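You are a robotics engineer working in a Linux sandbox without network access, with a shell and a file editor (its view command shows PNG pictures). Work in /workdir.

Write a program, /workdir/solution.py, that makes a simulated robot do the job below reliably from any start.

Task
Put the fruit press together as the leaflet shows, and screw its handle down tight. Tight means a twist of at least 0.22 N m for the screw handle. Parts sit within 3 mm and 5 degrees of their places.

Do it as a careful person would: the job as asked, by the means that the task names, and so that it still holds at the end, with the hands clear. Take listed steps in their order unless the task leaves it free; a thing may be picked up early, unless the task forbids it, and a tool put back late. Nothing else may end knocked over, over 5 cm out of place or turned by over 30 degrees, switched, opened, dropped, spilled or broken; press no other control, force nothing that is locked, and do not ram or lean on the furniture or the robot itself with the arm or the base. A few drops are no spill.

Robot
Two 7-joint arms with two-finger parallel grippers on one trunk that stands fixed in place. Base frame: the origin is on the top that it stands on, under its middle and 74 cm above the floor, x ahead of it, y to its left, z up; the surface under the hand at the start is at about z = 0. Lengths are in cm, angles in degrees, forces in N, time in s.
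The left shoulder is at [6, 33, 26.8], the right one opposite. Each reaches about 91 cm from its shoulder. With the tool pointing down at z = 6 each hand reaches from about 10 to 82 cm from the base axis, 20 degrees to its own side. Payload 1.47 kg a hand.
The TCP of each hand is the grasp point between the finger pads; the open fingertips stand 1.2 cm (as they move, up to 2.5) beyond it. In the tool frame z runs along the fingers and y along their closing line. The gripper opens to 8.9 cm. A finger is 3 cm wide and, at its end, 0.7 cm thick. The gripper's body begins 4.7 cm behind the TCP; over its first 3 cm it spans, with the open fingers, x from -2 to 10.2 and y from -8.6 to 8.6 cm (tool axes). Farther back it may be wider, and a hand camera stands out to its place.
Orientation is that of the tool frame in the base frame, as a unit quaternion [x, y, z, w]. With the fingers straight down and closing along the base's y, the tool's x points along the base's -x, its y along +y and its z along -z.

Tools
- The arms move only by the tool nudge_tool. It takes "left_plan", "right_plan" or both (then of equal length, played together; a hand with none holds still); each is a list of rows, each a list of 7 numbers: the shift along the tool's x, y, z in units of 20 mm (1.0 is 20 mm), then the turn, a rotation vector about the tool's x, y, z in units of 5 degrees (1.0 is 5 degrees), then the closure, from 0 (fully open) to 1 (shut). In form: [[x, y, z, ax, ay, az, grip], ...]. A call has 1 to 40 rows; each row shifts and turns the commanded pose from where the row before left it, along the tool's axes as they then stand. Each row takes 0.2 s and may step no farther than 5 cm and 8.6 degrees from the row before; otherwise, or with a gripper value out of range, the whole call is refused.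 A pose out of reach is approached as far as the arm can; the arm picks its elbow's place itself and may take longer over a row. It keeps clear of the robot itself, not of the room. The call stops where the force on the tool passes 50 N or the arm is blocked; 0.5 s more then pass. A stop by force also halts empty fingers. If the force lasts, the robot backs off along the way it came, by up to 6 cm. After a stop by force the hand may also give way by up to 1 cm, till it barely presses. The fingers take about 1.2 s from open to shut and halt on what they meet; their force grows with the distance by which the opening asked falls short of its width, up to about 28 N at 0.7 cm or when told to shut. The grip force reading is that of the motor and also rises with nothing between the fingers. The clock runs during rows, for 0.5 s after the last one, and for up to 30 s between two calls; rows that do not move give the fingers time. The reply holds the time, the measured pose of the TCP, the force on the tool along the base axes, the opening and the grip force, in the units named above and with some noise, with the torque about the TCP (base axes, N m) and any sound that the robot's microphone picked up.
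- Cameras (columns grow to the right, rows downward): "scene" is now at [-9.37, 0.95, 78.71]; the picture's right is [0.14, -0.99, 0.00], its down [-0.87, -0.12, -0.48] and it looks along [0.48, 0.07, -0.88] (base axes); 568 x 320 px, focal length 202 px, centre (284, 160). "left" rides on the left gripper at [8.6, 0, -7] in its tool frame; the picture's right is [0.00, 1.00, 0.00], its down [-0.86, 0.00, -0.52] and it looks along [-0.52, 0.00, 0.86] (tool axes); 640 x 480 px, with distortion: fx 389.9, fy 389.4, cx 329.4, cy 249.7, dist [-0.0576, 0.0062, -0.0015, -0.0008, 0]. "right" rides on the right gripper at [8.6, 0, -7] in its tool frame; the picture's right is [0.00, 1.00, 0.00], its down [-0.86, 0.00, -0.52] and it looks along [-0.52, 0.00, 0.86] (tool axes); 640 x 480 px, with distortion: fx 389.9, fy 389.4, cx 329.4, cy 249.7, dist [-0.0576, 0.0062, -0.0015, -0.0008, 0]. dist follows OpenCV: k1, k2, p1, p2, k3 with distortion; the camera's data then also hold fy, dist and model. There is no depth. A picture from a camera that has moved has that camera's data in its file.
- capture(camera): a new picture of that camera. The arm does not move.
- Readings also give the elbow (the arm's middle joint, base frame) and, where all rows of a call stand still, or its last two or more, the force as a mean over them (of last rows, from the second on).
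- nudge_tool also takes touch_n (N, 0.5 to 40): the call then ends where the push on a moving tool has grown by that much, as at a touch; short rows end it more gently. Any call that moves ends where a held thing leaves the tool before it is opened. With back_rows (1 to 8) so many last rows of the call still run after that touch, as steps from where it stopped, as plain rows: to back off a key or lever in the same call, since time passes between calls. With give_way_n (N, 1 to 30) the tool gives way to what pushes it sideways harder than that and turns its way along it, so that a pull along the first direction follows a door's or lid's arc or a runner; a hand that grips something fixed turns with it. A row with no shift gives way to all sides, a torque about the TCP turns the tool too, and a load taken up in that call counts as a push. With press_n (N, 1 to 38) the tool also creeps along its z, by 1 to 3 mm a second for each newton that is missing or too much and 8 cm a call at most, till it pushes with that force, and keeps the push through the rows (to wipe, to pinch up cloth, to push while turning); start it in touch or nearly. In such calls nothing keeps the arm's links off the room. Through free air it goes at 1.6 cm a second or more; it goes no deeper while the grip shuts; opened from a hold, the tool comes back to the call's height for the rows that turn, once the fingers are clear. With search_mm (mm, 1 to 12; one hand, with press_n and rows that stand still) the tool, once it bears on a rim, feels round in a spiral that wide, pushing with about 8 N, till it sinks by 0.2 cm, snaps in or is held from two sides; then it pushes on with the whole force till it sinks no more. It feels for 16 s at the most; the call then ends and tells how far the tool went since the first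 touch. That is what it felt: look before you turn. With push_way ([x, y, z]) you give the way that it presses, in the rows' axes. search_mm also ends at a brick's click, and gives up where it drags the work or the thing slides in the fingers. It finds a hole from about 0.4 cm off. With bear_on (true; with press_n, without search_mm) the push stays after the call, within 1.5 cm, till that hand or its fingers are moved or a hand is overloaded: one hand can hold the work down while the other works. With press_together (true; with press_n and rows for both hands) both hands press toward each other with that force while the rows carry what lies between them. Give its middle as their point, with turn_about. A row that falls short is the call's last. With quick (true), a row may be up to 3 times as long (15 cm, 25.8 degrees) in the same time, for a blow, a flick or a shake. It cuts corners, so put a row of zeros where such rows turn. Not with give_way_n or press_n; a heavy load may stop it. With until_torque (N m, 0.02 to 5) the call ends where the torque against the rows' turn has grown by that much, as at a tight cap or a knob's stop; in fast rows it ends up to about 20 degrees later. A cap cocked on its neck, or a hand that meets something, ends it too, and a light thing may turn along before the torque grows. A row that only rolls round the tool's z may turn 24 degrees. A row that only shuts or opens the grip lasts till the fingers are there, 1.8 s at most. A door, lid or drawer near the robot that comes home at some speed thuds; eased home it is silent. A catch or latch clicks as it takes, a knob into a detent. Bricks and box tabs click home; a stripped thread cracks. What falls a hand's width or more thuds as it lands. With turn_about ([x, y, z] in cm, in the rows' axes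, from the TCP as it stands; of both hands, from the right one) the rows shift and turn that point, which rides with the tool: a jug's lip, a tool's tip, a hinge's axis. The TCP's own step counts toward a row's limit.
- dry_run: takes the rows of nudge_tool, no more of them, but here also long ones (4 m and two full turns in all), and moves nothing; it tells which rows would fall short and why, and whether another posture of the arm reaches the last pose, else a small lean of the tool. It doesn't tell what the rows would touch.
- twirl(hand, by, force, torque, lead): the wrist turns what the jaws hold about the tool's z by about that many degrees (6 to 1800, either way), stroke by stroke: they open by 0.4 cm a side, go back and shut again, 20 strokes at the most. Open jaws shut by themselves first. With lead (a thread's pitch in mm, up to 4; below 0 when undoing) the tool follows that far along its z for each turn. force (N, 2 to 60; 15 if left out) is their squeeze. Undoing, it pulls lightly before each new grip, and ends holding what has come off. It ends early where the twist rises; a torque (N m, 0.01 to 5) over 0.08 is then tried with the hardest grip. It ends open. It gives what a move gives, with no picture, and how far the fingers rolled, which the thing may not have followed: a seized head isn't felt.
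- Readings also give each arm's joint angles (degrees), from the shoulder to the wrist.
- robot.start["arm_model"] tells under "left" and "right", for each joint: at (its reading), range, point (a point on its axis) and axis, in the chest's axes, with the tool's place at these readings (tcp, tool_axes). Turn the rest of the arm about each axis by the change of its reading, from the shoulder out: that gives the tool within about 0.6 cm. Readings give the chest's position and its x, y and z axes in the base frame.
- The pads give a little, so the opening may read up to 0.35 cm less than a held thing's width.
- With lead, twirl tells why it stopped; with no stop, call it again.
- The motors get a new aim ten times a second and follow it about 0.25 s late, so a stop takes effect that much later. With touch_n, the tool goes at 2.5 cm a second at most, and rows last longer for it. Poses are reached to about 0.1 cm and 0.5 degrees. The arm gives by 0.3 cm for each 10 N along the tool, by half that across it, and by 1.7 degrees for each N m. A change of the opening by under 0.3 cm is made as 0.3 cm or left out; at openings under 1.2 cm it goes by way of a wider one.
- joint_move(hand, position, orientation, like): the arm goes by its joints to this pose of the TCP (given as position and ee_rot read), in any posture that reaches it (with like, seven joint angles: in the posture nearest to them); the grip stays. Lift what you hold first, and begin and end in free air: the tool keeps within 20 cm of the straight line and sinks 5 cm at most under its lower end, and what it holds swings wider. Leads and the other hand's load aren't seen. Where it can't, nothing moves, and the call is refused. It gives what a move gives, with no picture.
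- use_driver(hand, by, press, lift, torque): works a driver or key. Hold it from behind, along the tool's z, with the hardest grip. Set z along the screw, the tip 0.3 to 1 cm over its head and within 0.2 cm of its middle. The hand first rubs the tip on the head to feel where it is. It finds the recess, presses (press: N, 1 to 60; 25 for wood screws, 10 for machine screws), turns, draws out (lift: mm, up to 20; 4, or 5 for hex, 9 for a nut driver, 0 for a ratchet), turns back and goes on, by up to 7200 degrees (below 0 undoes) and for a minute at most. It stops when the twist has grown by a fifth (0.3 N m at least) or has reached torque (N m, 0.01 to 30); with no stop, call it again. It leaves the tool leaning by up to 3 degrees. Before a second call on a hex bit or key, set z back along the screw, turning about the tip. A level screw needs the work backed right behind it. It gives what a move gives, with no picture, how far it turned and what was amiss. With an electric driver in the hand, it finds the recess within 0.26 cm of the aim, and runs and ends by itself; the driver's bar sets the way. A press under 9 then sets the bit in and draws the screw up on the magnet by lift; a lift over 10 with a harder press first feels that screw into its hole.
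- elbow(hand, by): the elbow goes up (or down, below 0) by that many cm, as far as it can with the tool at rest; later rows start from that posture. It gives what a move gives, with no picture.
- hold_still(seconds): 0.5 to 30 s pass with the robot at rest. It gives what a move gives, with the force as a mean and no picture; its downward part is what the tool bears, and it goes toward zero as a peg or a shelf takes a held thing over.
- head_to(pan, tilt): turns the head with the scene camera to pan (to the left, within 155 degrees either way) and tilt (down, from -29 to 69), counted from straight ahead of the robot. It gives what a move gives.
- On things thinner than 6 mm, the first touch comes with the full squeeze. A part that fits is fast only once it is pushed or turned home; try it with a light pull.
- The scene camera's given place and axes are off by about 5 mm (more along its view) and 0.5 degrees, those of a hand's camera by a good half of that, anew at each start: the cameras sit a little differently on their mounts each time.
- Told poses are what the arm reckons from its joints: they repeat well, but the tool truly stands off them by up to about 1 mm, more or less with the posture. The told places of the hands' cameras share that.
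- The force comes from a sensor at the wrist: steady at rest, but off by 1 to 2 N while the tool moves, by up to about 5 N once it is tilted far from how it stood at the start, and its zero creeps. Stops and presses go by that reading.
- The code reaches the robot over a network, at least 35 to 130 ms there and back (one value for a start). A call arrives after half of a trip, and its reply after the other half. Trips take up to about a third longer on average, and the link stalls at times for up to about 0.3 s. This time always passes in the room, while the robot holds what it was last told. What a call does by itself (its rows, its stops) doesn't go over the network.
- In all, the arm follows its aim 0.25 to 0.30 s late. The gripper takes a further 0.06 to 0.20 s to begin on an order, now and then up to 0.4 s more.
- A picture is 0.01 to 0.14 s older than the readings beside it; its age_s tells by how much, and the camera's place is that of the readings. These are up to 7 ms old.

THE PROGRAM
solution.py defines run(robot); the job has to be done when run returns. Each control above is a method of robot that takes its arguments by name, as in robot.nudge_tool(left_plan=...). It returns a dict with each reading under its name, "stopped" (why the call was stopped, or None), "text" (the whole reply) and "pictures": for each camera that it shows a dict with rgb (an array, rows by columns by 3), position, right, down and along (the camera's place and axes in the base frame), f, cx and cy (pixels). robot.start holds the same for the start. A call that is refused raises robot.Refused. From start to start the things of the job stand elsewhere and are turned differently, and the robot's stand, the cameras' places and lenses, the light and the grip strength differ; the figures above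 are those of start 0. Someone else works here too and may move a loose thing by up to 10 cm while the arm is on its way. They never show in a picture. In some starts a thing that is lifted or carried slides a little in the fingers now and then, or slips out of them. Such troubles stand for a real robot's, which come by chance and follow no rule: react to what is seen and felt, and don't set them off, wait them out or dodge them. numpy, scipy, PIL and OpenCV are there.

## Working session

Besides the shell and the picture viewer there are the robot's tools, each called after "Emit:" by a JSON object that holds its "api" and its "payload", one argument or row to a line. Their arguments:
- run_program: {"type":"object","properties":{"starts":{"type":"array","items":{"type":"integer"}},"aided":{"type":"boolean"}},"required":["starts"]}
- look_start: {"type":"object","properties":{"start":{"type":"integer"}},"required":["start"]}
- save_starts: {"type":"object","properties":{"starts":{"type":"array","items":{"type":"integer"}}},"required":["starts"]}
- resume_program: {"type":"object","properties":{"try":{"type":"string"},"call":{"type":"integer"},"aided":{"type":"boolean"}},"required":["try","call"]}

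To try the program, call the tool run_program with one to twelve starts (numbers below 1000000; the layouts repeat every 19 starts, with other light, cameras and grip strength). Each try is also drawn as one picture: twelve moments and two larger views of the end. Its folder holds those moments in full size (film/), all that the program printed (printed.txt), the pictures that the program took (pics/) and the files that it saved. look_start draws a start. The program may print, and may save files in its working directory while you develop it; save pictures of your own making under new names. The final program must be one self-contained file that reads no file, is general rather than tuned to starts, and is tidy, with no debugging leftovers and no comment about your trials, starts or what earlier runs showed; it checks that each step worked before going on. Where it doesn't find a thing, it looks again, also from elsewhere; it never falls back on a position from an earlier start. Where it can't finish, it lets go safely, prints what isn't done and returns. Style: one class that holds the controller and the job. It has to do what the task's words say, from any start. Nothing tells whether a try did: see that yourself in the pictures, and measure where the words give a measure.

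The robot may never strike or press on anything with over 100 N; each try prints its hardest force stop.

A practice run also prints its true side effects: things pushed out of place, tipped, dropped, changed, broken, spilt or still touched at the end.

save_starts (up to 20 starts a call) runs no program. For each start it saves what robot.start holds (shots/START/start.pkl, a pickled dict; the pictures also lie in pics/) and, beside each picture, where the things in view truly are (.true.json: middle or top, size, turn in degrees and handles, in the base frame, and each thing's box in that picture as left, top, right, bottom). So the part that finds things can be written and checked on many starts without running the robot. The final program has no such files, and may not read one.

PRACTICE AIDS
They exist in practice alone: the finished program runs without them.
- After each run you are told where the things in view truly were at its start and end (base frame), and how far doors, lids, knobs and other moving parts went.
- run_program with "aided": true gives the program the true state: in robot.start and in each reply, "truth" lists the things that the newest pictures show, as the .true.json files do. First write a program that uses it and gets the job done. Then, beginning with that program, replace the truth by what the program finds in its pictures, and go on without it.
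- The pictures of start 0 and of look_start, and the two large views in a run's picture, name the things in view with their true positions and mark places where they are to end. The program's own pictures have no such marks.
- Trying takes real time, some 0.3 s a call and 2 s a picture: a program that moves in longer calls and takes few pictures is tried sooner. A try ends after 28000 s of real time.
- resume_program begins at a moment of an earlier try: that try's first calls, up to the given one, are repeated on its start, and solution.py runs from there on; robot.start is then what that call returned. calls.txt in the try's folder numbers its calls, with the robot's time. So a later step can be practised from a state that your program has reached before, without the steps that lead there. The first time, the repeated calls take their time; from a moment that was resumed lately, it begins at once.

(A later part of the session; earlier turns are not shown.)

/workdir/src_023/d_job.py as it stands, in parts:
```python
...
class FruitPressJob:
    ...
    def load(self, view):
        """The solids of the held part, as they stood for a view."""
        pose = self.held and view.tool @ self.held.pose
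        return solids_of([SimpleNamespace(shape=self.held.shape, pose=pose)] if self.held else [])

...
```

Emit:
{"api": "run_program", "payload": {
  "starts": [100,113,115,116,118,120,122,124,126,128]
}}

```text
start 100: the program ran to its end; ended at 819 s after 462 calls; force stops 0; side effects: none; picture: runs/023_start100/film.png
truly, at the start (base frame, cm): fruit press base middle [21.4, 22.0, 8.2], turned -90.0 degrees; basket stave middle [29.9, 60.1, 5.8], turned -86.0 degrees; basket stave middle [30.3, 53.5, 5.8], turned -86.0 degrees; basket stave middle [30.8, 46.9, 5.8], turned -86.0 degrees; basket stave middle [31.2, 40.3, 5.8], turned -86.0 degrees; basket stave middle [34.9, 60.4, 5.8], turned -86.0 degrees; basket stave middle [35.3, 53.8, 5.8], turned -86.0 degrees; basket stave middle [36.2, 40.6, 5.8], turned -86.0 degrees; basket hoop middle [28.5, 4.0, 1.7], turned -13.0 degrees; sieve disc middle [19.2, 39.6, 2.0], turned -128.0 degrees; pressing plate middle [10.9, 53.4, 2.6], turned -56.0 degrees; spacer block middle [33.1, -13.0, 2.1], turned -90.0 degrees; spacer block middle [23.3, -13.2, 2.1], turned 134.0 degrees; thrust washer middle [16.1, -12.5, 1.9], turned -90.0 degrees; screw handle middle [16.1, 1.0, 2.0], turned -90.0 degrees; fruit press leaflet middle [50.7, -9.3, 13.3], turned -92.0 degrees
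truly, at the end (base frame, cm): fruit press base middle [21.4, 22.0, 8.2], turned -90.0 degrees; basket stave middle [22.3, 27.6, 7.6], turned 0.0 degrees; basket stave middle [16.7, 22.0, 7.6], turned -90.0 degrees; basket stave middle [26.3, 18.0, 7.6], turned -135.0 degrees; basket stave middle [22.3, 16.4, 7.6], turned 180.0 degrees; basket stave middle [18.3, 18.0, 7.6], turned -45.0 degrees; basket stave middle [27.9, 22.0, 7.6], turned -90.0 degrees; basket stave middle [26.2, 26.0, 7.6], turned -45.0 degrees; basket hoop middle [22.3, 22.0, 12.1], turned 45.0 degrees; pressing plate middle [22.4, 22.1, 7.0], turned 157.0 degrees; spacer block middle [22.4, 21.9, 10.3], turned 90.0 degrees; spacer block middle [22.4, 22.0, 12.9], turned -61.0 degrees; thrust washer middle [22.4, 21.9, 14.5], turned 60.0 degrees; screw handle middle [22.3, 22.0, 16.0], turned 113.0 degrees; stave rack middle [25.5, 49.9, 1.3], turned -86.0 degrees
The press is put together and its handle is tight.

start 113: the program ran to its end; ended at 811 s after 471 calls; force stops 0; side effects: none; picture: runs/023_start113/film.png
truly, at the start (base frame, cm): fruit press base middle [28.2, 1.3, 8.2], turned -88.0 degrees; basket stave middle [34.6, 38.4, 5.8], turned -90.0 degrees; basket stave middle [34.6, 31.8, 5.8], turned -90.0 degrees; basket stave middle [34.6, 25.2, 5.8], turned -90.0 degrees; basket stave middle [34.6, 18.6, 5.8], turned -90.0 degrees; basket stave middle [39.6, 38.4, 5.8], turned -90.0 degrees; basket stave middle [39.6, 31.8, 5.8], turned -90.0 degrees; basket stave middle [39.6, 25.2, 5.8], turned -90.0 degrees; basket stave middle [39.6, 18.6, 5.8], turned -90.0 degrees; basket hoop middle [34.7, -18.8, 1.7], turned -90.0 degrees; sieve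 disc middle [17.6, 21.5, 2.0], turned -135.0 degrees; pressing plate middle [17.8, 37.0, 2.8], turned -106.0 degrees; spacer block middle [38.3, -32.9, 2.1], turned -90.0 degrees; spacer block middle [31.1, -30.6, 2.1], turned -58.0 degrees; thrust washer middle [21.4, -32.3, 1.9], turned -90.0 degrees; screw handle middle [21.4, -18.8, 2.0], turned -90.0 degrees
truly, at the end (base frame, cm): fruit press base middle [28.2, 1.3, 8.2], turned -88.0 degrees; basket stave middle [25.2, -2.7, 7.6], turned 137.0 degrees; basket stave middle [34.7, 1.5, 7.6], turned -88.0 degrees; basket stave middle [29.2, -4.2, 7.6], turned -178.0 degrees; basket stave middle [28.9, 7.0, 7.6], turned -178.0 degrees; basket stave middle [23.5, 1.2, 7.6], turned -88.0 degrees; basket stave middle [25.0, 5.2, 7.6], turned -133.0 degrees; basket stave middle [33.2, -2.4, 7.6], turned -133.0 degrees; basket stave middle [32.9, 5.5, 7.6], turned 137.0 degrees; basket hoop middle [29.0, 1.4, 12.1], turned -88.0 degrees; pressing plate middle [29.1, 1.3, 7.0], turned 101.0 degrees; spacer block middle [29.0, 1.3, 10.3], turned -59.0 degrees; spacer block middle [29.1, 1.4, 12.9], turned -26.0 degrees; thrust washer middle [29.1, 1.3, 14.5], turned 32.0 degrees; screw handle middle [29.1, 1.4, 16.0], turned -63.0 degrees; stave rack middle [29.6, 28.5, 1.3], turned -90.0 degrees
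The press is put together and its handle is tight.

start 115: the program ran to its end; ended at 800 s after 495 calls; force stops 0; side effects: none; picture: runs/023_start115/film.png
truly, at the start (base frame, cm): fruit press base middle [26.6, 11.0, 8.2], turned -88.0 degrees; basket stave middle [34.6, 48.4, 5.8], turned -90.0 degrees; basket stave middle [34.6, 41.8, 5.8], turned -90.0 degrees; basket stave middle [34.6, 35.2, 5.8], turned -90.0 degrees; basket stave middle [34.6, 28.6, 5.8], turned -90.0 degrees; basket stave middle [39.6, 48.4, 5.8], turned -90.0 degrees; basket stave middle [39.6, 41.8, 5.8], turned -90.0 degrees; basket stave middle [39.6, 35.2, 5.8], turned -90.0 degrees; basket stave middle [39.6, 28.6, 5.8], turned -90.0 degrees; basket hoop middle [34.4, -9.0, 1.7], turned -90.0 degrees; sieve disc middle [21.0, 26.6, 2.0], turned 89.0 degrees; pressing plate middle [19.3, 43.0, 2.8], turned 70.0 degrees; spacer block middle [38.1, -23.0, 2.1], turned -90.0 degrees; spacer block middle [29.8, -23.0, 2.1], turned -90.0 degrees; thrust washer middle [21.3, -24.2, 1.9], turned 12.0 degrees; screw handle middle [21.1, -9.0, 2.0], turned -90.0 degrees
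truly, at the end (base frame, cm): fruit press base middle [26.6, 11.0, 8.2], turned -88.0 degrees; basket stave middle [27.4, 16.7, 7.6], turned -178.0 degrees; basket stave middle [33.1, 11.2, 7.6], turned -88.0 degrees; basket stave middle [22.0, 10.9, 7.6], turned -88.0 degrees; basket stave middle [23.5, 14.9, 7.6], turned -133.0 degrees; basket stave middle [23.6, 7.0, 7.6], turned 137.0 degrees; basket stave middle [31.4, 15.1, 7.6], turned -44.0 degrees; basket stave middle [31.6, 7.2, 7.6], turned -133.0 degrees; basket stave middle [27.7, 5.4, 7.6], turned -178.0 degrees; basket hoop middle [27.5, 11.0, 12.1], turned -89.0 degrees; pressing plate middle [27.5, 11.1, 7.0], turned 14.0 degrees; spacer block middle [27.6, 11.0, 12.9], turned -59.0 degrees; spacer block middle [27.5, 11.1, 10.3], turned -74.0 degrees; thrust washer middle [27.6, 11.0, 14.5], turned 28.0 degrees; screw handle middle [27.5, 11.1, 16.0], turned -63.0 degrees; stave rack middle [29.6, 38.5, 1.3], turned -90.0 degrees
The press is put together and its handle is tight.

start 116: the program ran to its end; ended at 783 s after 439 calls; force stops 0; side effects: none; picture: runs/023_start116/film.png
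truly, at the start (base frame, cm): fruit press base middle [31.4, 2.0, 8.2], turned -90.0 degrees; basket stave middle [41.2, 39.3, 5.8], turned -88.0 degrees; basket stave middle [41.5, 32.7, 5.8], turned -88.0 degrees; basket stave middle [41.8, 26.1, 5.8], turned -88.0 degrees; basket stave middle [42.0, 19.5, 5.8], turned -88.0 degrees; basket stave middle [46.2, 39.5, 5.8], turned -88.0 degrees; basket stave middle [46.5, 32.9, 5.8], turned -88.0 degrees; basket stave middle [46.8, 26.3, 5.8], turned -88.0 degrees; basket stave middle [47.0, 19.7, 5.8], turned -88.0 degrees; basket hoop middle [40.1, -18.3, 1.7], turned 169.0 degrees; sieve disc middle [28.2, 20.2, 2.0], turned -68.0 degrees; pressing plate middle [29.6, 38.1, 2.8], turned 83.0 degrees; spacer block middle [43.5, -30.8, 2.1], turned 2.0 degrees; spacer block middle [34.8, -33.0, 2.1], turned -90.0 degrees; thrust washer middle [26.1, -32.5, 1.9], turned -90.0 degrees; screw handle middle [26.1, -19.0, 2.0], turned -90.0 degrees
truly, at the end (base frame, cm): fruit press base middle [31.4, 2.0, 8.2], turned -90.0 degrees; basket stave middle [37.9, 2.0, 7.6], turned -90.0 degrees; basket stave middle [28.3, -2.0, 7.6], turned 135.0 degrees; basket stave middle [28.3, 5.9, 7.6], turned -135.0 degrees; basket stave middle [36.3, 6.0, 7.6], turned -45.0 degrees; basket stave middle [36.3, -1.9, 7.6], turned -135.0 degrees; basket stave middle [32.3, 7.6, 7.6], turned 180.0 degrees; basket stave middle [26.7, 2.0, 7.6], turned -90.0 degrees; basket hoop middle [32.3, 2.1, 12.1], turned -180.0 degrees; pressing plate middle [32.3, 1.9, 7.0], turned 55.0 degrees; spacer block middle [32.3, 2.1, 10.3], turned 32.0 degrees; spacer block middle [32.3, 2.1, 12.9], turned -45.0 degrees; thrust washer middle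 [32.2, 2.1, 14.5], turned -45.0 degrees; screw handle middle [32.3, 2.0, 16.0], turned -69.0 degrees; stave rack middle [36.6, 29.2, 1.3], turned -88.0 degrees
The press is put together and its handle is tight.

start 118: the program ran to its end; ended at 815 s after 457 calls; force stops 0; side effects: none; picture: runs/023_start118/film.png
truly, at the start (base frame, cm): fruit press base middle [31.4, 12.0, 8.2], turned -90.0 degrees; basket stave middle [40.2, 49.1, 5.8], turned -88.0 degrees; basket stave middle [40.5, 42.5, 5.8], turned -88.0 degrees; basket stave middle [40.7, 35.9, 5.8], turned -88.0 degrees; basket stave middle [41.0, 29.3, 5.8], turned -88.0 degrees; basket stave middle [45.2, 49.3, 5.8], turned -88.0 degrees; basket stave middle [45.5, 42.7, 5.8], turned -88.0 degrees; basket stave middle [45.7, 36.1, 5.8], turned -88.0 degrees; basket stave middle [46.0, 29.5, 5.8], turned -88.0 degrees; basket hoop middle [39.8, -6.4, 1.7], turned -166.0 degrees; sieve disc middle [21.3, 31.8, 1.8], turned -89.0 degrees; pressing plate middle [23.7, 44.9, 2.8], turned 30.0 degrees; spacer block middle [44.3, -22.2, 2.1], turned 163.0 degrees; spacer block middle [34.8, -23.0, 2.1], turned -90.0 degrees; thrust washer middle [26.1, -22.5, 1.9], turned -90.0 degrees; screw handle middle [26.1, -9.0, 2.0], turned -90.0 degrees
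truly, at the end (base frame, cm): fruit press base middle [31.4, 12.0, 8.2], turned -90.0 degrees; basket stave middle [36.3, 16.0, 7.6], turned -45.0 degrees; basket stave middle [32.3, 17.6, 7.6], turned -180.0 degrees; basket stave middle [32.3, 6.4, 7.6], turned 180.0 degrees; basket stave middle [37.9, 12.0, 7.6], turned -90.0 degrees; basket stave middle [26.7, 12.0, 7.6], turned -90.0 degrees; basket stave middle [28.3, 8.0, 7.6], turned 135.0 degrees; basket stave middle [36.3, 8.1, 7.6], turned -135.0 degrees; basket stave middle [28.4, 16.0, 7.6], turned -135.0 degrees; basket hoop middle [32.2, 12.0, 12.1], turned -180.0 degrees; pressing plate middle [32.2, 12.1, 7.0], turned -21.0 degrees; spacer block middle [32.3, 12.0, 12.9], turned 178.0 degrees; spacer block middle [32.3, 12.0, 10.3], turned -75.0 degrees; thrust washer middle [32.3, 12.0, 14.5], turned -75.0 degrees; screw handle middle [32.3, 12.0, 16.0], turned -66.0 degrees; stave rack middle [35.6, 39.0, 1.3], turned -88.0 degrees
The press is put together and its handle is tight.

start 120: the program ran to its end; ended at 806 s after 460 calls; force stops 0; side effects: none; picture: runs/023_start120/film.png
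truly, at the start (base frame, cm): fruit press base middle [32.7, 7.4, 8.2], turned -92.0 degrees; basket stave middle [40.5, 43.2, 5.8], turned -91.0 degrees; basket stave middle [40.5, 36.6, 5.8], turned -91.0 degrees; basket stave middle [40.4, 30.0, 5.8], turned -91.0 degrees; basket stave middle [40.4, 23.4, 5.8], turned -91.0 degrees; basket stave middle [45.5, 43.1, 5.8], turned -91.0 degrees; basket stave middle [45.5, 36.5, 5.8], turned -91.0 degrees; basket stave middle [45.4, 29.9, 5.8], turned -91.0 degrees; basket stave middle [45.4, 23.3, 5.8], turned -91.0 degrees; basket hoop middle [39.4, -14.0, 1.7], turned -90.0 degrees; sieve disc middle [30.4, 33.8, 2.0], turned 92.0 degrees; pressing plate middle [28.6, 49.9, 2.5], turned 26.0 degrees; spacer block middle [43.1, -28.0, 2.1], turned -90.0 degrees; spacer block middle [32.7, -28.7, 2.1], turned 155.0 degrees; thrust washer middle [26.1, -27.5, 1.9], turned -90.0 degrees; screw handle middle [26.1, -14.0, 2.0], turned -90.0 degrees
truly, at the end (base frame, cm): fruit press base middle [32.7, 7.4, 8.2], turned -92.0 degrees; basket stave middle [37.7, 11.2, 7.6], turned -47.0 degrees; basket stave middle [28.0, 7.5, 7.6], turned -92.0 degrees; basket stave middle [37.4, 3.2, 7.6], turned -137.0 degrees; basket stave middle [29.8, 11.4, 7.6], turned -137.0 degrees; basket stave middle [33.8, 12.9, 7.6], turned 177.0 degrees; basket stave middle [33.4, 1.7, 7.6], turned 178.0 degrees; basket stave middle [29.6, 3.5, 7.6], turned 133.0 degrees; basket stave middle [39.2, 7.1, 7.6], turned -92.0 degrees; basket hoop middle [33.7, 7.3, 12.1], turned -92.0 degrees; pressing plate middle [33.6, 7.3, 7.0], turned -50.0 degrees; spacer block middle [33.6, 7.4, 10.3], turned -62.0 degrees; spacer block middle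 [33.7, 7.4, 12.9], turned 167.0 degrees; thrust washer middle [33.6, 7.4, 14.5], turned -62.0 degrees; screw handle middle [33.6, 7.3, 16.0], turned -69.0 degrees; stave rack middle [35.4, 33.3, 1.3], turned -91.0 degrees
The press is put together and its handle is tight.

start 122: the program ran to its end; ended at 799 s after 473 calls; force stops 0; side effects: none; picture: runs/023_start122/film.png
truly, at the start (base frame, cm): fruit press base middle [33.3, 6.7, 8.2], turned -90.0 degrees; basket stave middle [39.6, 43.4, 5.8], turned -90.0 degrees; basket stave middle [39.6, 36.8, 5.8], turned -90.0 degrees; basket stave middle [39.6, 30.2, 5.8], turned -90.0 degrees; basket stave middle [39.6, 23.6, 5.8], turned -90.0 degrees; basket stave middle [44.6, 43.4, 5.8], turned -90.0 degrees; basket stave middle [44.6, 36.8, 5.8], turned -90.0 degrees; basket stave middle [44.6, 30.2, 5.8], turned -90.0 degrees; basket stave middle [44.6, 23.6, 5.8], turned -90.0 degrees; basket hoop middle [37.7, -11.0, 1.7], turned 2.0 degrees; sieve disc middle [20.1, 23.1, 1.8], turned 35.0 degrees; pressing plate middle [26.1, 42.6, 2.8], turned 77.0 degrees; spacer block middle [44.3, -27.1, 2.1], turned -123.0 degrees; spacer block middle [32.2, -24.6, 2.1], turned 178.0 degrees; thrust washer middle [26.1, -27.5, 1.9], turned -90.0 degrees; screw handle middle [26.1, -14.0, 2.0], turned -90.0 degrees
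truly, at the end (base frame, cm): fruit press base middle [33.3, 6.7, 8.2], turned -90.0 degrees; basket stave middle [30.3, 2.7, 7.6], turned 135.0 degrees; basket stave middle [38.1, 10.6, 7.6], turned -45.0 degrees; basket stave middle [34.3, 1.1, 7.6], turned -180.0 degrees; basket stave middle [28.6, 6.7, 7.6], turned -90.0 degrees; basket stave middle [34.2, 12.3, 7.6], turned -180.0 degrees; basket stave middle [30.3, 10.6, 7.6], turned -135.0 degrees; basket stave middle [38.2, 2.7, 7.6], turned -135.0 degrees; basket stave middle [39.8, 6.7, 7.6], turned -90.0 degrees; basket hoop middle [34.2, 6.7, 12.1], turned 0.0 degrees; pressing plate middle [34.2, 6.7, 7.0], turned 22.0 degrees; spacer block middle [34.2, 6.7, 12.9], turned -94.0 degrees; spacer block middle [34.2, 6.7, 10.3], turned 164.0 degrees; thrust washer middle [34.1, 6.7, 14.5], turned -60.0 degrees; screw handle middle [34.2, 6.7, 16.0], turned -67.0 degrees; stave rack middle [34.6, 33.5, 1.3], turned -90.0 degrees
The press is put together and its handle is tight.

start 124: the program ran to its end; ended at 780 s after 446 calls; force stops 0; side effects: none; picture: runs/023_start124/film.png
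truly, at the start (base frame, cm): fruit press base middle [32.5, 7.3, 8.2], turned -91.0 degrees; basket stave middle [39.6, 43.4, 5.8], turned -90.0 degrees; basket stave middle [39.6, 36.8, 5.8], turned -90.0 degrees; basket stave middle [39.6, 30.2, 5.8], turned -90.0 degrees; basket stave middle [39.6, 23.6, 5.8], turned -90.0 degrees; basket stave middle [44.6, 43.4, 5.8], turned -90.0 degrees; basket stave middle [44.6, 36.8, 5.8], turned -90.0 degrees; basket stave middle [44.6, 30.2, 5.8], turned -90.0 degrees; basket stave middle [44.6, 23.6, 5.8], turned -90.0 degrees; basket hoop middle [38.6, -10.3, 1.7], turned -4.0 degrees; sieve disc middle [24.0, 24.2, 2.0], turned 64.0 degrees; pressing plate middle [29.9, 46.8, 2.8], turned 70.0 degrees; spacer block middle [43.5, -29.3, 2.1], turned -54.0 degrees; spacer block middle [34.8, -28.0, 2.1], turned -90.0 degrees; thrust washer middle [26.1, -27.5, 1.9], turned -90.0 degrees; screw handle middle [26.1, -14.0, 2.0], turned -90.0 degrees
truly, at the end (base frame, cm): fruit press base middle [32.5, 7.3, 8.2], turned -91.0 degrees; basket stave middle [37.5, 11.1, 7.6], turned -46.0 degrees; basket stave middle [27.9, 7.4, 7.6], turned -91.0 degrees; basket stave middle [29.6, 11.3, 7.6], turned -136.0 degrees; basket stave middle [39.1, 7.2, 7.6], turned -91.0 degrees; basket stave middle [33.6, 12.9, 7.6], turned 179.0 degrees; basket stave middle [37.3, 3.2, 7.6], turned -136.0 degrees; basket stave middle [29.4, 3.4, 7.6], turned 134.0 degrees; basket stave middle [33.3, 1.7, 7.6], turned 179.0 degrees; basket hoop middle [33.4, 7.4, 12.1], turned -1.0 degrees; pressing plate middle [33.4, 7.3, 7.0], turned 10.0 degrees; spacer block middle [33.5, 7.3, 10.3], turned -25.0 degrees; spacer block middle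 [33.6, 7.3, 12.9], turned -68.0 degrees; thrust washer middle [33.5, 7.4, 14.5], turned -67.0 degrees; screw handle middle [33.5, 7.3, 16.0], turned -67.0 degrees; stave rack middle [34.6, 33.5, 1.3], turned -90.0 degrees
The press is put together and its handle is tight.

start 126: the program ran to its end; ended at 806 s after 470 calls; force stops 0; side effects: none; picture: runs/023_start126/film.png
truly, at the start (base frame, cm): fruit press base middle [31.4, 7.0, 8.2], turned -90.0 degrees; basket stave middle [39.6, 43.4, 5.8], turned -90.0 degrees; basket stave middle [39.6, 36.8, 5.8], turned -90.0 degrees; basket stave middle [39.6, 30.2, 5.8], turned -90.0 degrees; basket stave middle [39.6, 23.6, 5.8], turned -90.0 degrees; basket stave middle [44.6, 43.4, 5.8], turned -90.0 degrees; basket stave middle [44.6, 36.8, 5.8], turned -90.0 degrees; basket stave middle [44.6, 30.2, 5.8], turned -90.0 degrees; basket stave middle [44.6, 23.6, 5.8], turned -90.0 degrees; basket hoop middle [37.3, -11.4, 1.7], turned -176.0 degrees; sieve disc middle [24.2, 21.7, 2.0], turned 180.0 degrees; pressing plate middle [20.0, 44.7, 2.6], turned -88.0 degrees; spacer block middle [44.1, -25.7, 2.1], turned 78.0 degrees; spacer block middle [35.3, -24.4, 2.1], turned 102.0 degrees; thrust washer middle [26.1, -27.5, 1.9], turned -90.0 degrees; screw handle middle [26.1, -14.0, 2.0], turned -90.0 degrees
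truly, at the end (base frame, cm): fruit press base middle [31.4, 7.0, 8.2], turned -90.0 degrees; basket stave middle [32.3, 12.6, 7.6], turned -180.0 degrees; basket stave middle [28.3, 3.0, 7.6], turned 135.0 degrees; basket stave middle [37.9, 7.0, 7.6], turned -90.0 degrees; basket stave middle [36.3, 3.1, 7.6], turned -135.0 degrees; basket stave middle [26.7, 7.0, 7.6], turned -90.0 degrees; basket stave middle [32.3, 1.4, 7.6], turned 180.0 degrees; basket stave middle [36.3, 11.0, 7.6], turned -45.0 degrees; basket stave middle [28.3, 11.0, 7.6], turned -135.0 degrees; basket hoop middle [32.2, 7.0, 12.1], turned 180.0 degrees; pressing plate middle [32.3, 6.9, 7.0], turned -129.0 degrees; spacer block middle [32.2, 6.9, 12.9], turned 93.0 degrees; spacer block middle [32.3, 6.9, 10.3], turned 132.0 degrees; thrust washer middle [32.2, 7.0, 14.5], turned -60.0 degrees; screw handle middle [32.3, 7.0, 16.0], turned -67.0 degrees; stave rack middle [34.5, 33.5, 1.3], turned -90.0 degrees
The press is put together and its handle is tight.

start 128: the program ran to its end; ended at 784 s after 445 calls; force stops 0; side effects: none; picture: runs/023_start128/film.png
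truly, at the start (base frame, cm): fruit press base middle [31.8, 6.0, 8.2], turned -90.0 degrees; basket stave middle [39.6, 43.4, 5.8], turned -90.0 degrees; basket stave middle [39.6, 36.8, 5.8], turned -90.0 degrees; basket stave middle [39.6, 30.2, 5.8], turned -90.0 degrees; basket stave middle [39.6, 23.6, 5.8], turned -90.0 degrees; basket stave middle [44.6, 43.4, 5.8], turned -90.0 degrees; basket stave middle [44.6, 36.8, 5.8], turned -90.0 degrees; basket stave middle [44.6, 30.2, 5.8], turned -90.0 degrees; basket stave middle [44.6, 23.6, 5.8], turned -90.0 degrees; basket hoop middle [42.2, -16.0, 1.7], turned 3.0 degrees; sieve disc middle [29.9, 24.3, 2.0], turned 76.0 degrees; pressing plate middle [29.7, 45.2, 2.8], turned 85.0 degrees; spacer block middle [44.7, -29.3, 2.1], turned 104.0 degrees; spacer block middle [34.8, -28.0, 2.1], turned -90.0 degrees; thrust washer middle [26.1, -27.5, 1.9], turned -90.0 degrees; screw handle middle [26.1, -14.0, 2.0], turned -90.0 degrees
truly, at the end (base frame, cm): fruit press base middle [31.8, 6.0, 8.2], turned -90.0 degrees; basket stave middle [27.1, 6.0, 7.6], turned -90.0 degrees; basket stave middle [32.7, 11.6, 7.6], turned -180.0 degrees; basket stave middle [36.6, 2.0, 7.6], turned -135.0 degrees; basket stave middle [28.7, 9.9, 7.6], turned -135.0 degrees; basket stave middle [28.7, 2.0, 7.6], turned 135.0 degrees; basket stave middle [38.3, 6.0, 7.6], turned -90.0 degrees; basket stave middle [36.6, 9.9, 7.6], turned -45.0 degrees; basket stave middle [32.8, 0.4, 7.6], turned -180.0 degrees; basket hoop middle [32.8, 6.0, 12.1], turned 0.0 degrees; pressing plate middle [32.8, 6.0, 7.0], turned 39.0 degrees; spacer block middle [32.7, 6.0, 12.9], turned 119.0 degrees; spacer block middle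 [32.8, 6.0, 10.3], turned -60.0 degrees; thrust washer middle [32.7, 6.0, 14.5], turned -60.0 degrees; screw handle middle [32.7, 6.0, 16.0], turned -66.0 degrees; stave rack middle [34.6, 33.5, 1.3], turned -90.0 degrees
The press is put together and its handle is tight.
```

```bash
cd /workdir; tail -8 runs/023_start100/calls.txt | cut -c1-200; ls runs/023_start100/pics | tail -4; cat > /tmp/v.py <<'E'
import cv2,glob,numpy as np,json
S=[100,113,115,116,118,120,122,124,126,128]
def crop(f,P,r):
    c=json.load(open(f[:-4]+'.json')); d=np.array(P)-c['position']; z=d@c['along']
    u,v=int(c['cx']+c['f']*(d@c['right'])/z),int(c['cy']+c['f']*(d@c['down'])/z); k=int(c['f']*r/z)
    im=np.pad(cv2.imread(f),((600,600),(600,600),(0,0)))
    return cv2.resize(im[v+600-k:v+600+k,u+600-k:u+600+k],(300,300),interpolation=cv2.INTER_AREA)
B={100:(22.3,22),113:(29.1,1.3),115:(27.5,11),116:(32.3,2),118:(32.3,12),120:(33.6,7.4),122:(34.2,6.7),124:(33.4,7.3),126:(32.3,7),128:(32.7,6)}
ims=[]
for s in S:
    F=sorted(glob.glob(f'runs/023_start{s}/pics/*.png'))
    # right-hand looks after the staves: hoop hover, hoop line-up, hoop seated
    R=[i for i,f in enumerate(F) if 'right' in f and i>20]
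    im=crop(F[R[1]],(*B[s],9),10); cv2.putText(im,str(s),(4,16),0,.6,(0,255,255),2); ims.append(im)
cv2.imwrite('/tmp/m.png',np.vstack([np.hstack(ims[:5]),np.hstack(ims[5:])]))
E
python3 /tmp/v.py
```

```text
455 803.3 s nudge_tool
456 804.5 s nudge_tool
457 810.2 s nudge_tool
458 811.2 s nudge_tool
459 811.6 s capture
460 813.7 s elbow
461 813.8 s dry_run
462 819.1 s nudge_tool
499_left.json
499_left.png
509_left.json
509_left.png
```

View /tmp/m.png

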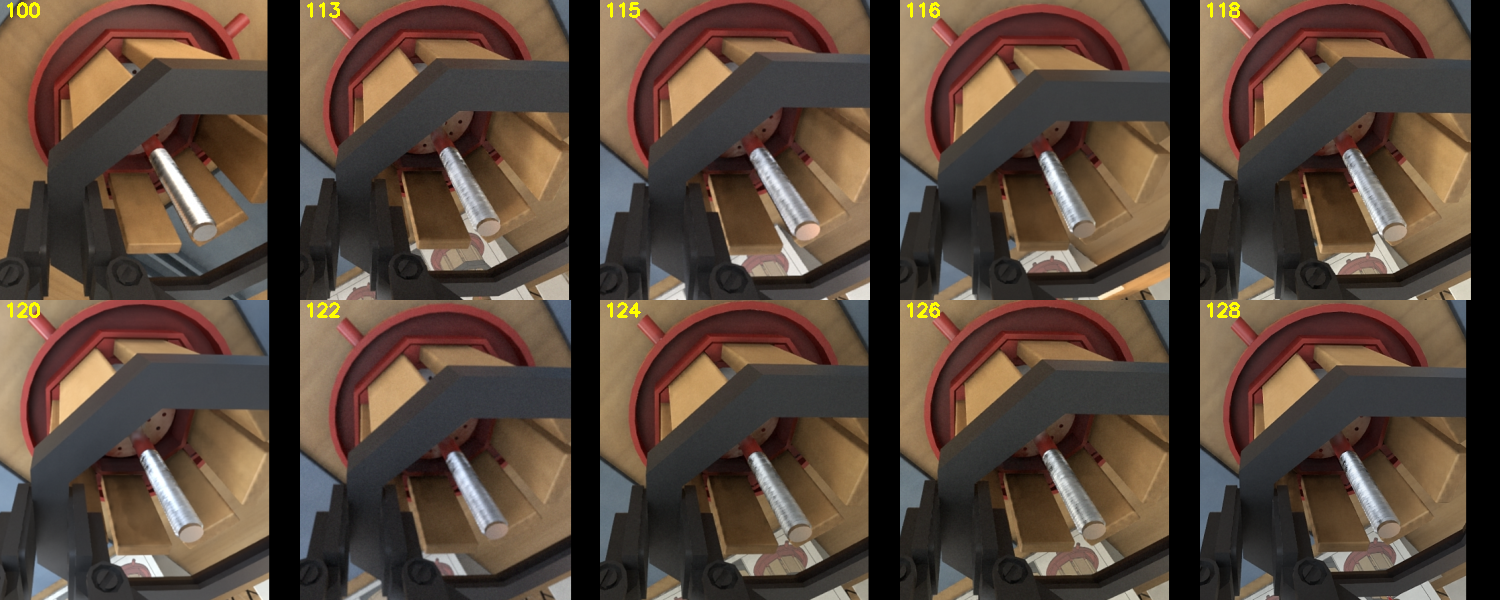

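```bash
cd /workdir; cat > /tmp/v2.py <<'E'
exec(open('/tmp/v.py').read().split("ims=[]")[0].replace('(300,300)','(380,380)'))
ims=[]
for s in (100,116):
    F=sorted(glob.glob(f'runs/023_start{s}/pics/*.png'))
    R=[i for i,f in enumerate(F) if 'right' in f and i>20]
    for i in (R[0]-1,R[2],R[2]+2,len(F)-1):
        im=crop(F[i],(*B[s],10),11); cv2.putText(im,f'{s} {F[i].split("/")[-1]}',(4,16),0,.55,(0,255,255),2); ims.append(im)
cv2.imwrite('/tmp/m.png',np.vstack([np.hstack(ims[:4]),np.hstack(ims[4:])]))
E
python3 /tmp/v2.py; cmp solution.py runs/023_start100/solution.py && echo same; grep -h "'until_torque'\|Mz" runs/022_start94/log.txt | tail -12 | sed -E 's/ J \[.*//; s/ +/ /g' | cut -c1-120
```

```text
same
[750 1429] l 25 [29.05, 1.31, 22.09] F [0.4, -0.2, -0.1] Mz 0.0 w 4.37
[751 1434] l 1 [29.05, 1.31, 22.08] F [0.4, -0.3, 0.0] Mz -0.01 w 4.98
[753 1435] l 5 [29.05, 1.35, 17.92] F [0.1, -0.6, 0.1] Mz 0.0 w 4.98
[754 1438] l 1 [29.06, 1.33, 17.94] F [0.0, -0.5, 0.3] Mz 0.03 w 3.38
[755 1440] l 26 {'press_n': 3, 'until_torque': 0.2} [29.07, 1.33, 17.81] F [1.3, -2.0, 0.2] Mz -0.29 w 3.27
[756 1444] l 1 [29.07, 1.37, 17.81] F [0.8, -3.0, 0.2] Mz 0.22 w 3.27
[757 1445] l 1 [29.07, 1.4, 17.82] F [0.7, -1.0, 0.5] Mz 0.39 w 3.27
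[758 1446] l 1 [29.06, 1.4, 17.81] F [0.2, -0.3, 0.2] Mz 0.0 w 4.26
[759 1447] l 3 [29.1, 1.38, 21.84] F [-0.2, -0.4, -0.1] Mz 0.0 w 4.26
[760 1448] l 1 [29.05, 1.35, 21.95] F [0.2, -0.2, -0.2] Mz 0.0 w 4.26
[761 1449] l 1 [29.05, 1.34, 21.94] F [-0.1, -0.1, -0.1] Mz -0.01 w 4.98
[764 1450] l 18 [30.29, 62.03, 30.21] F [0.1, -0.2, 0.0] Mz 0.0 w 4.98
```

View /tmp/m.png

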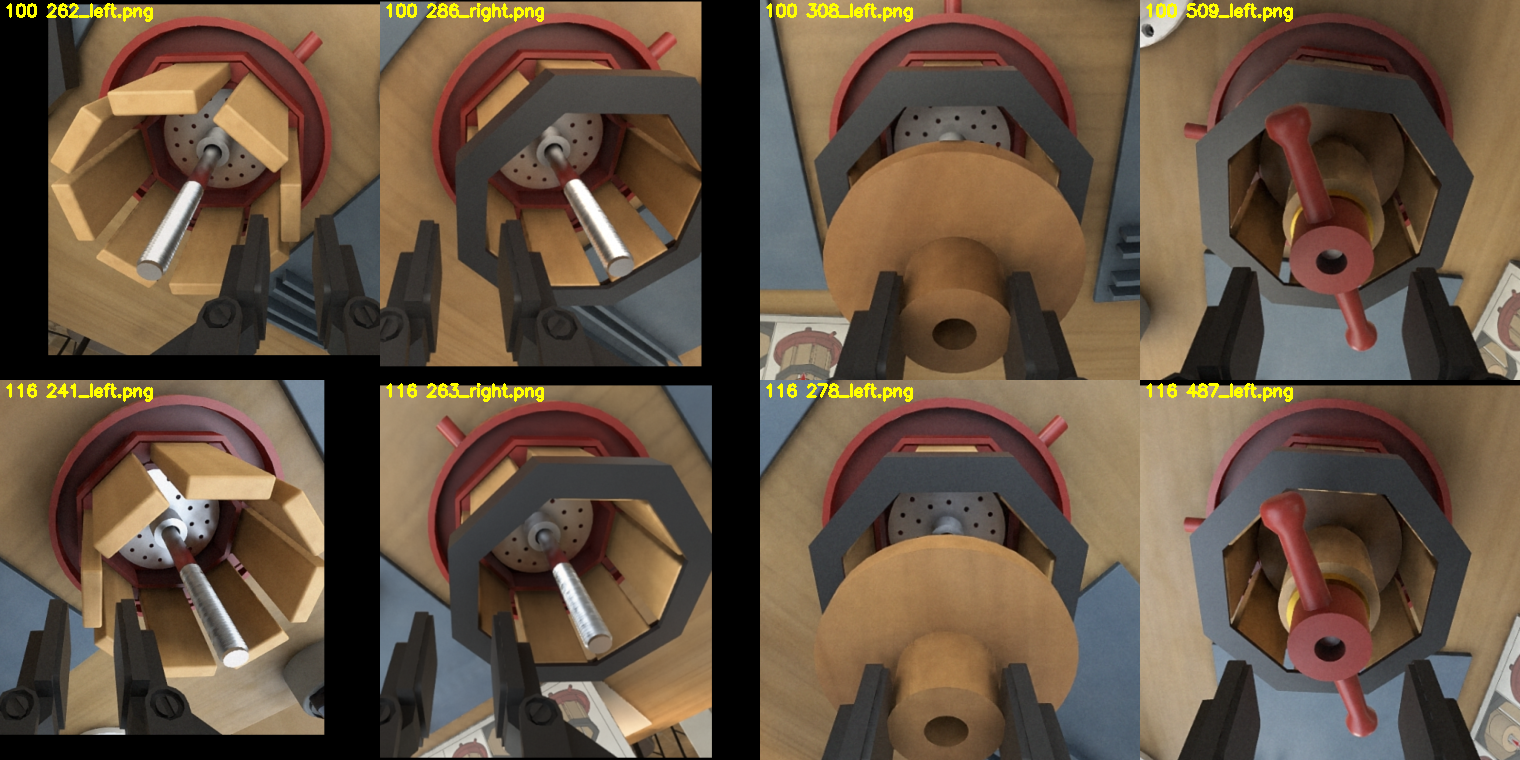

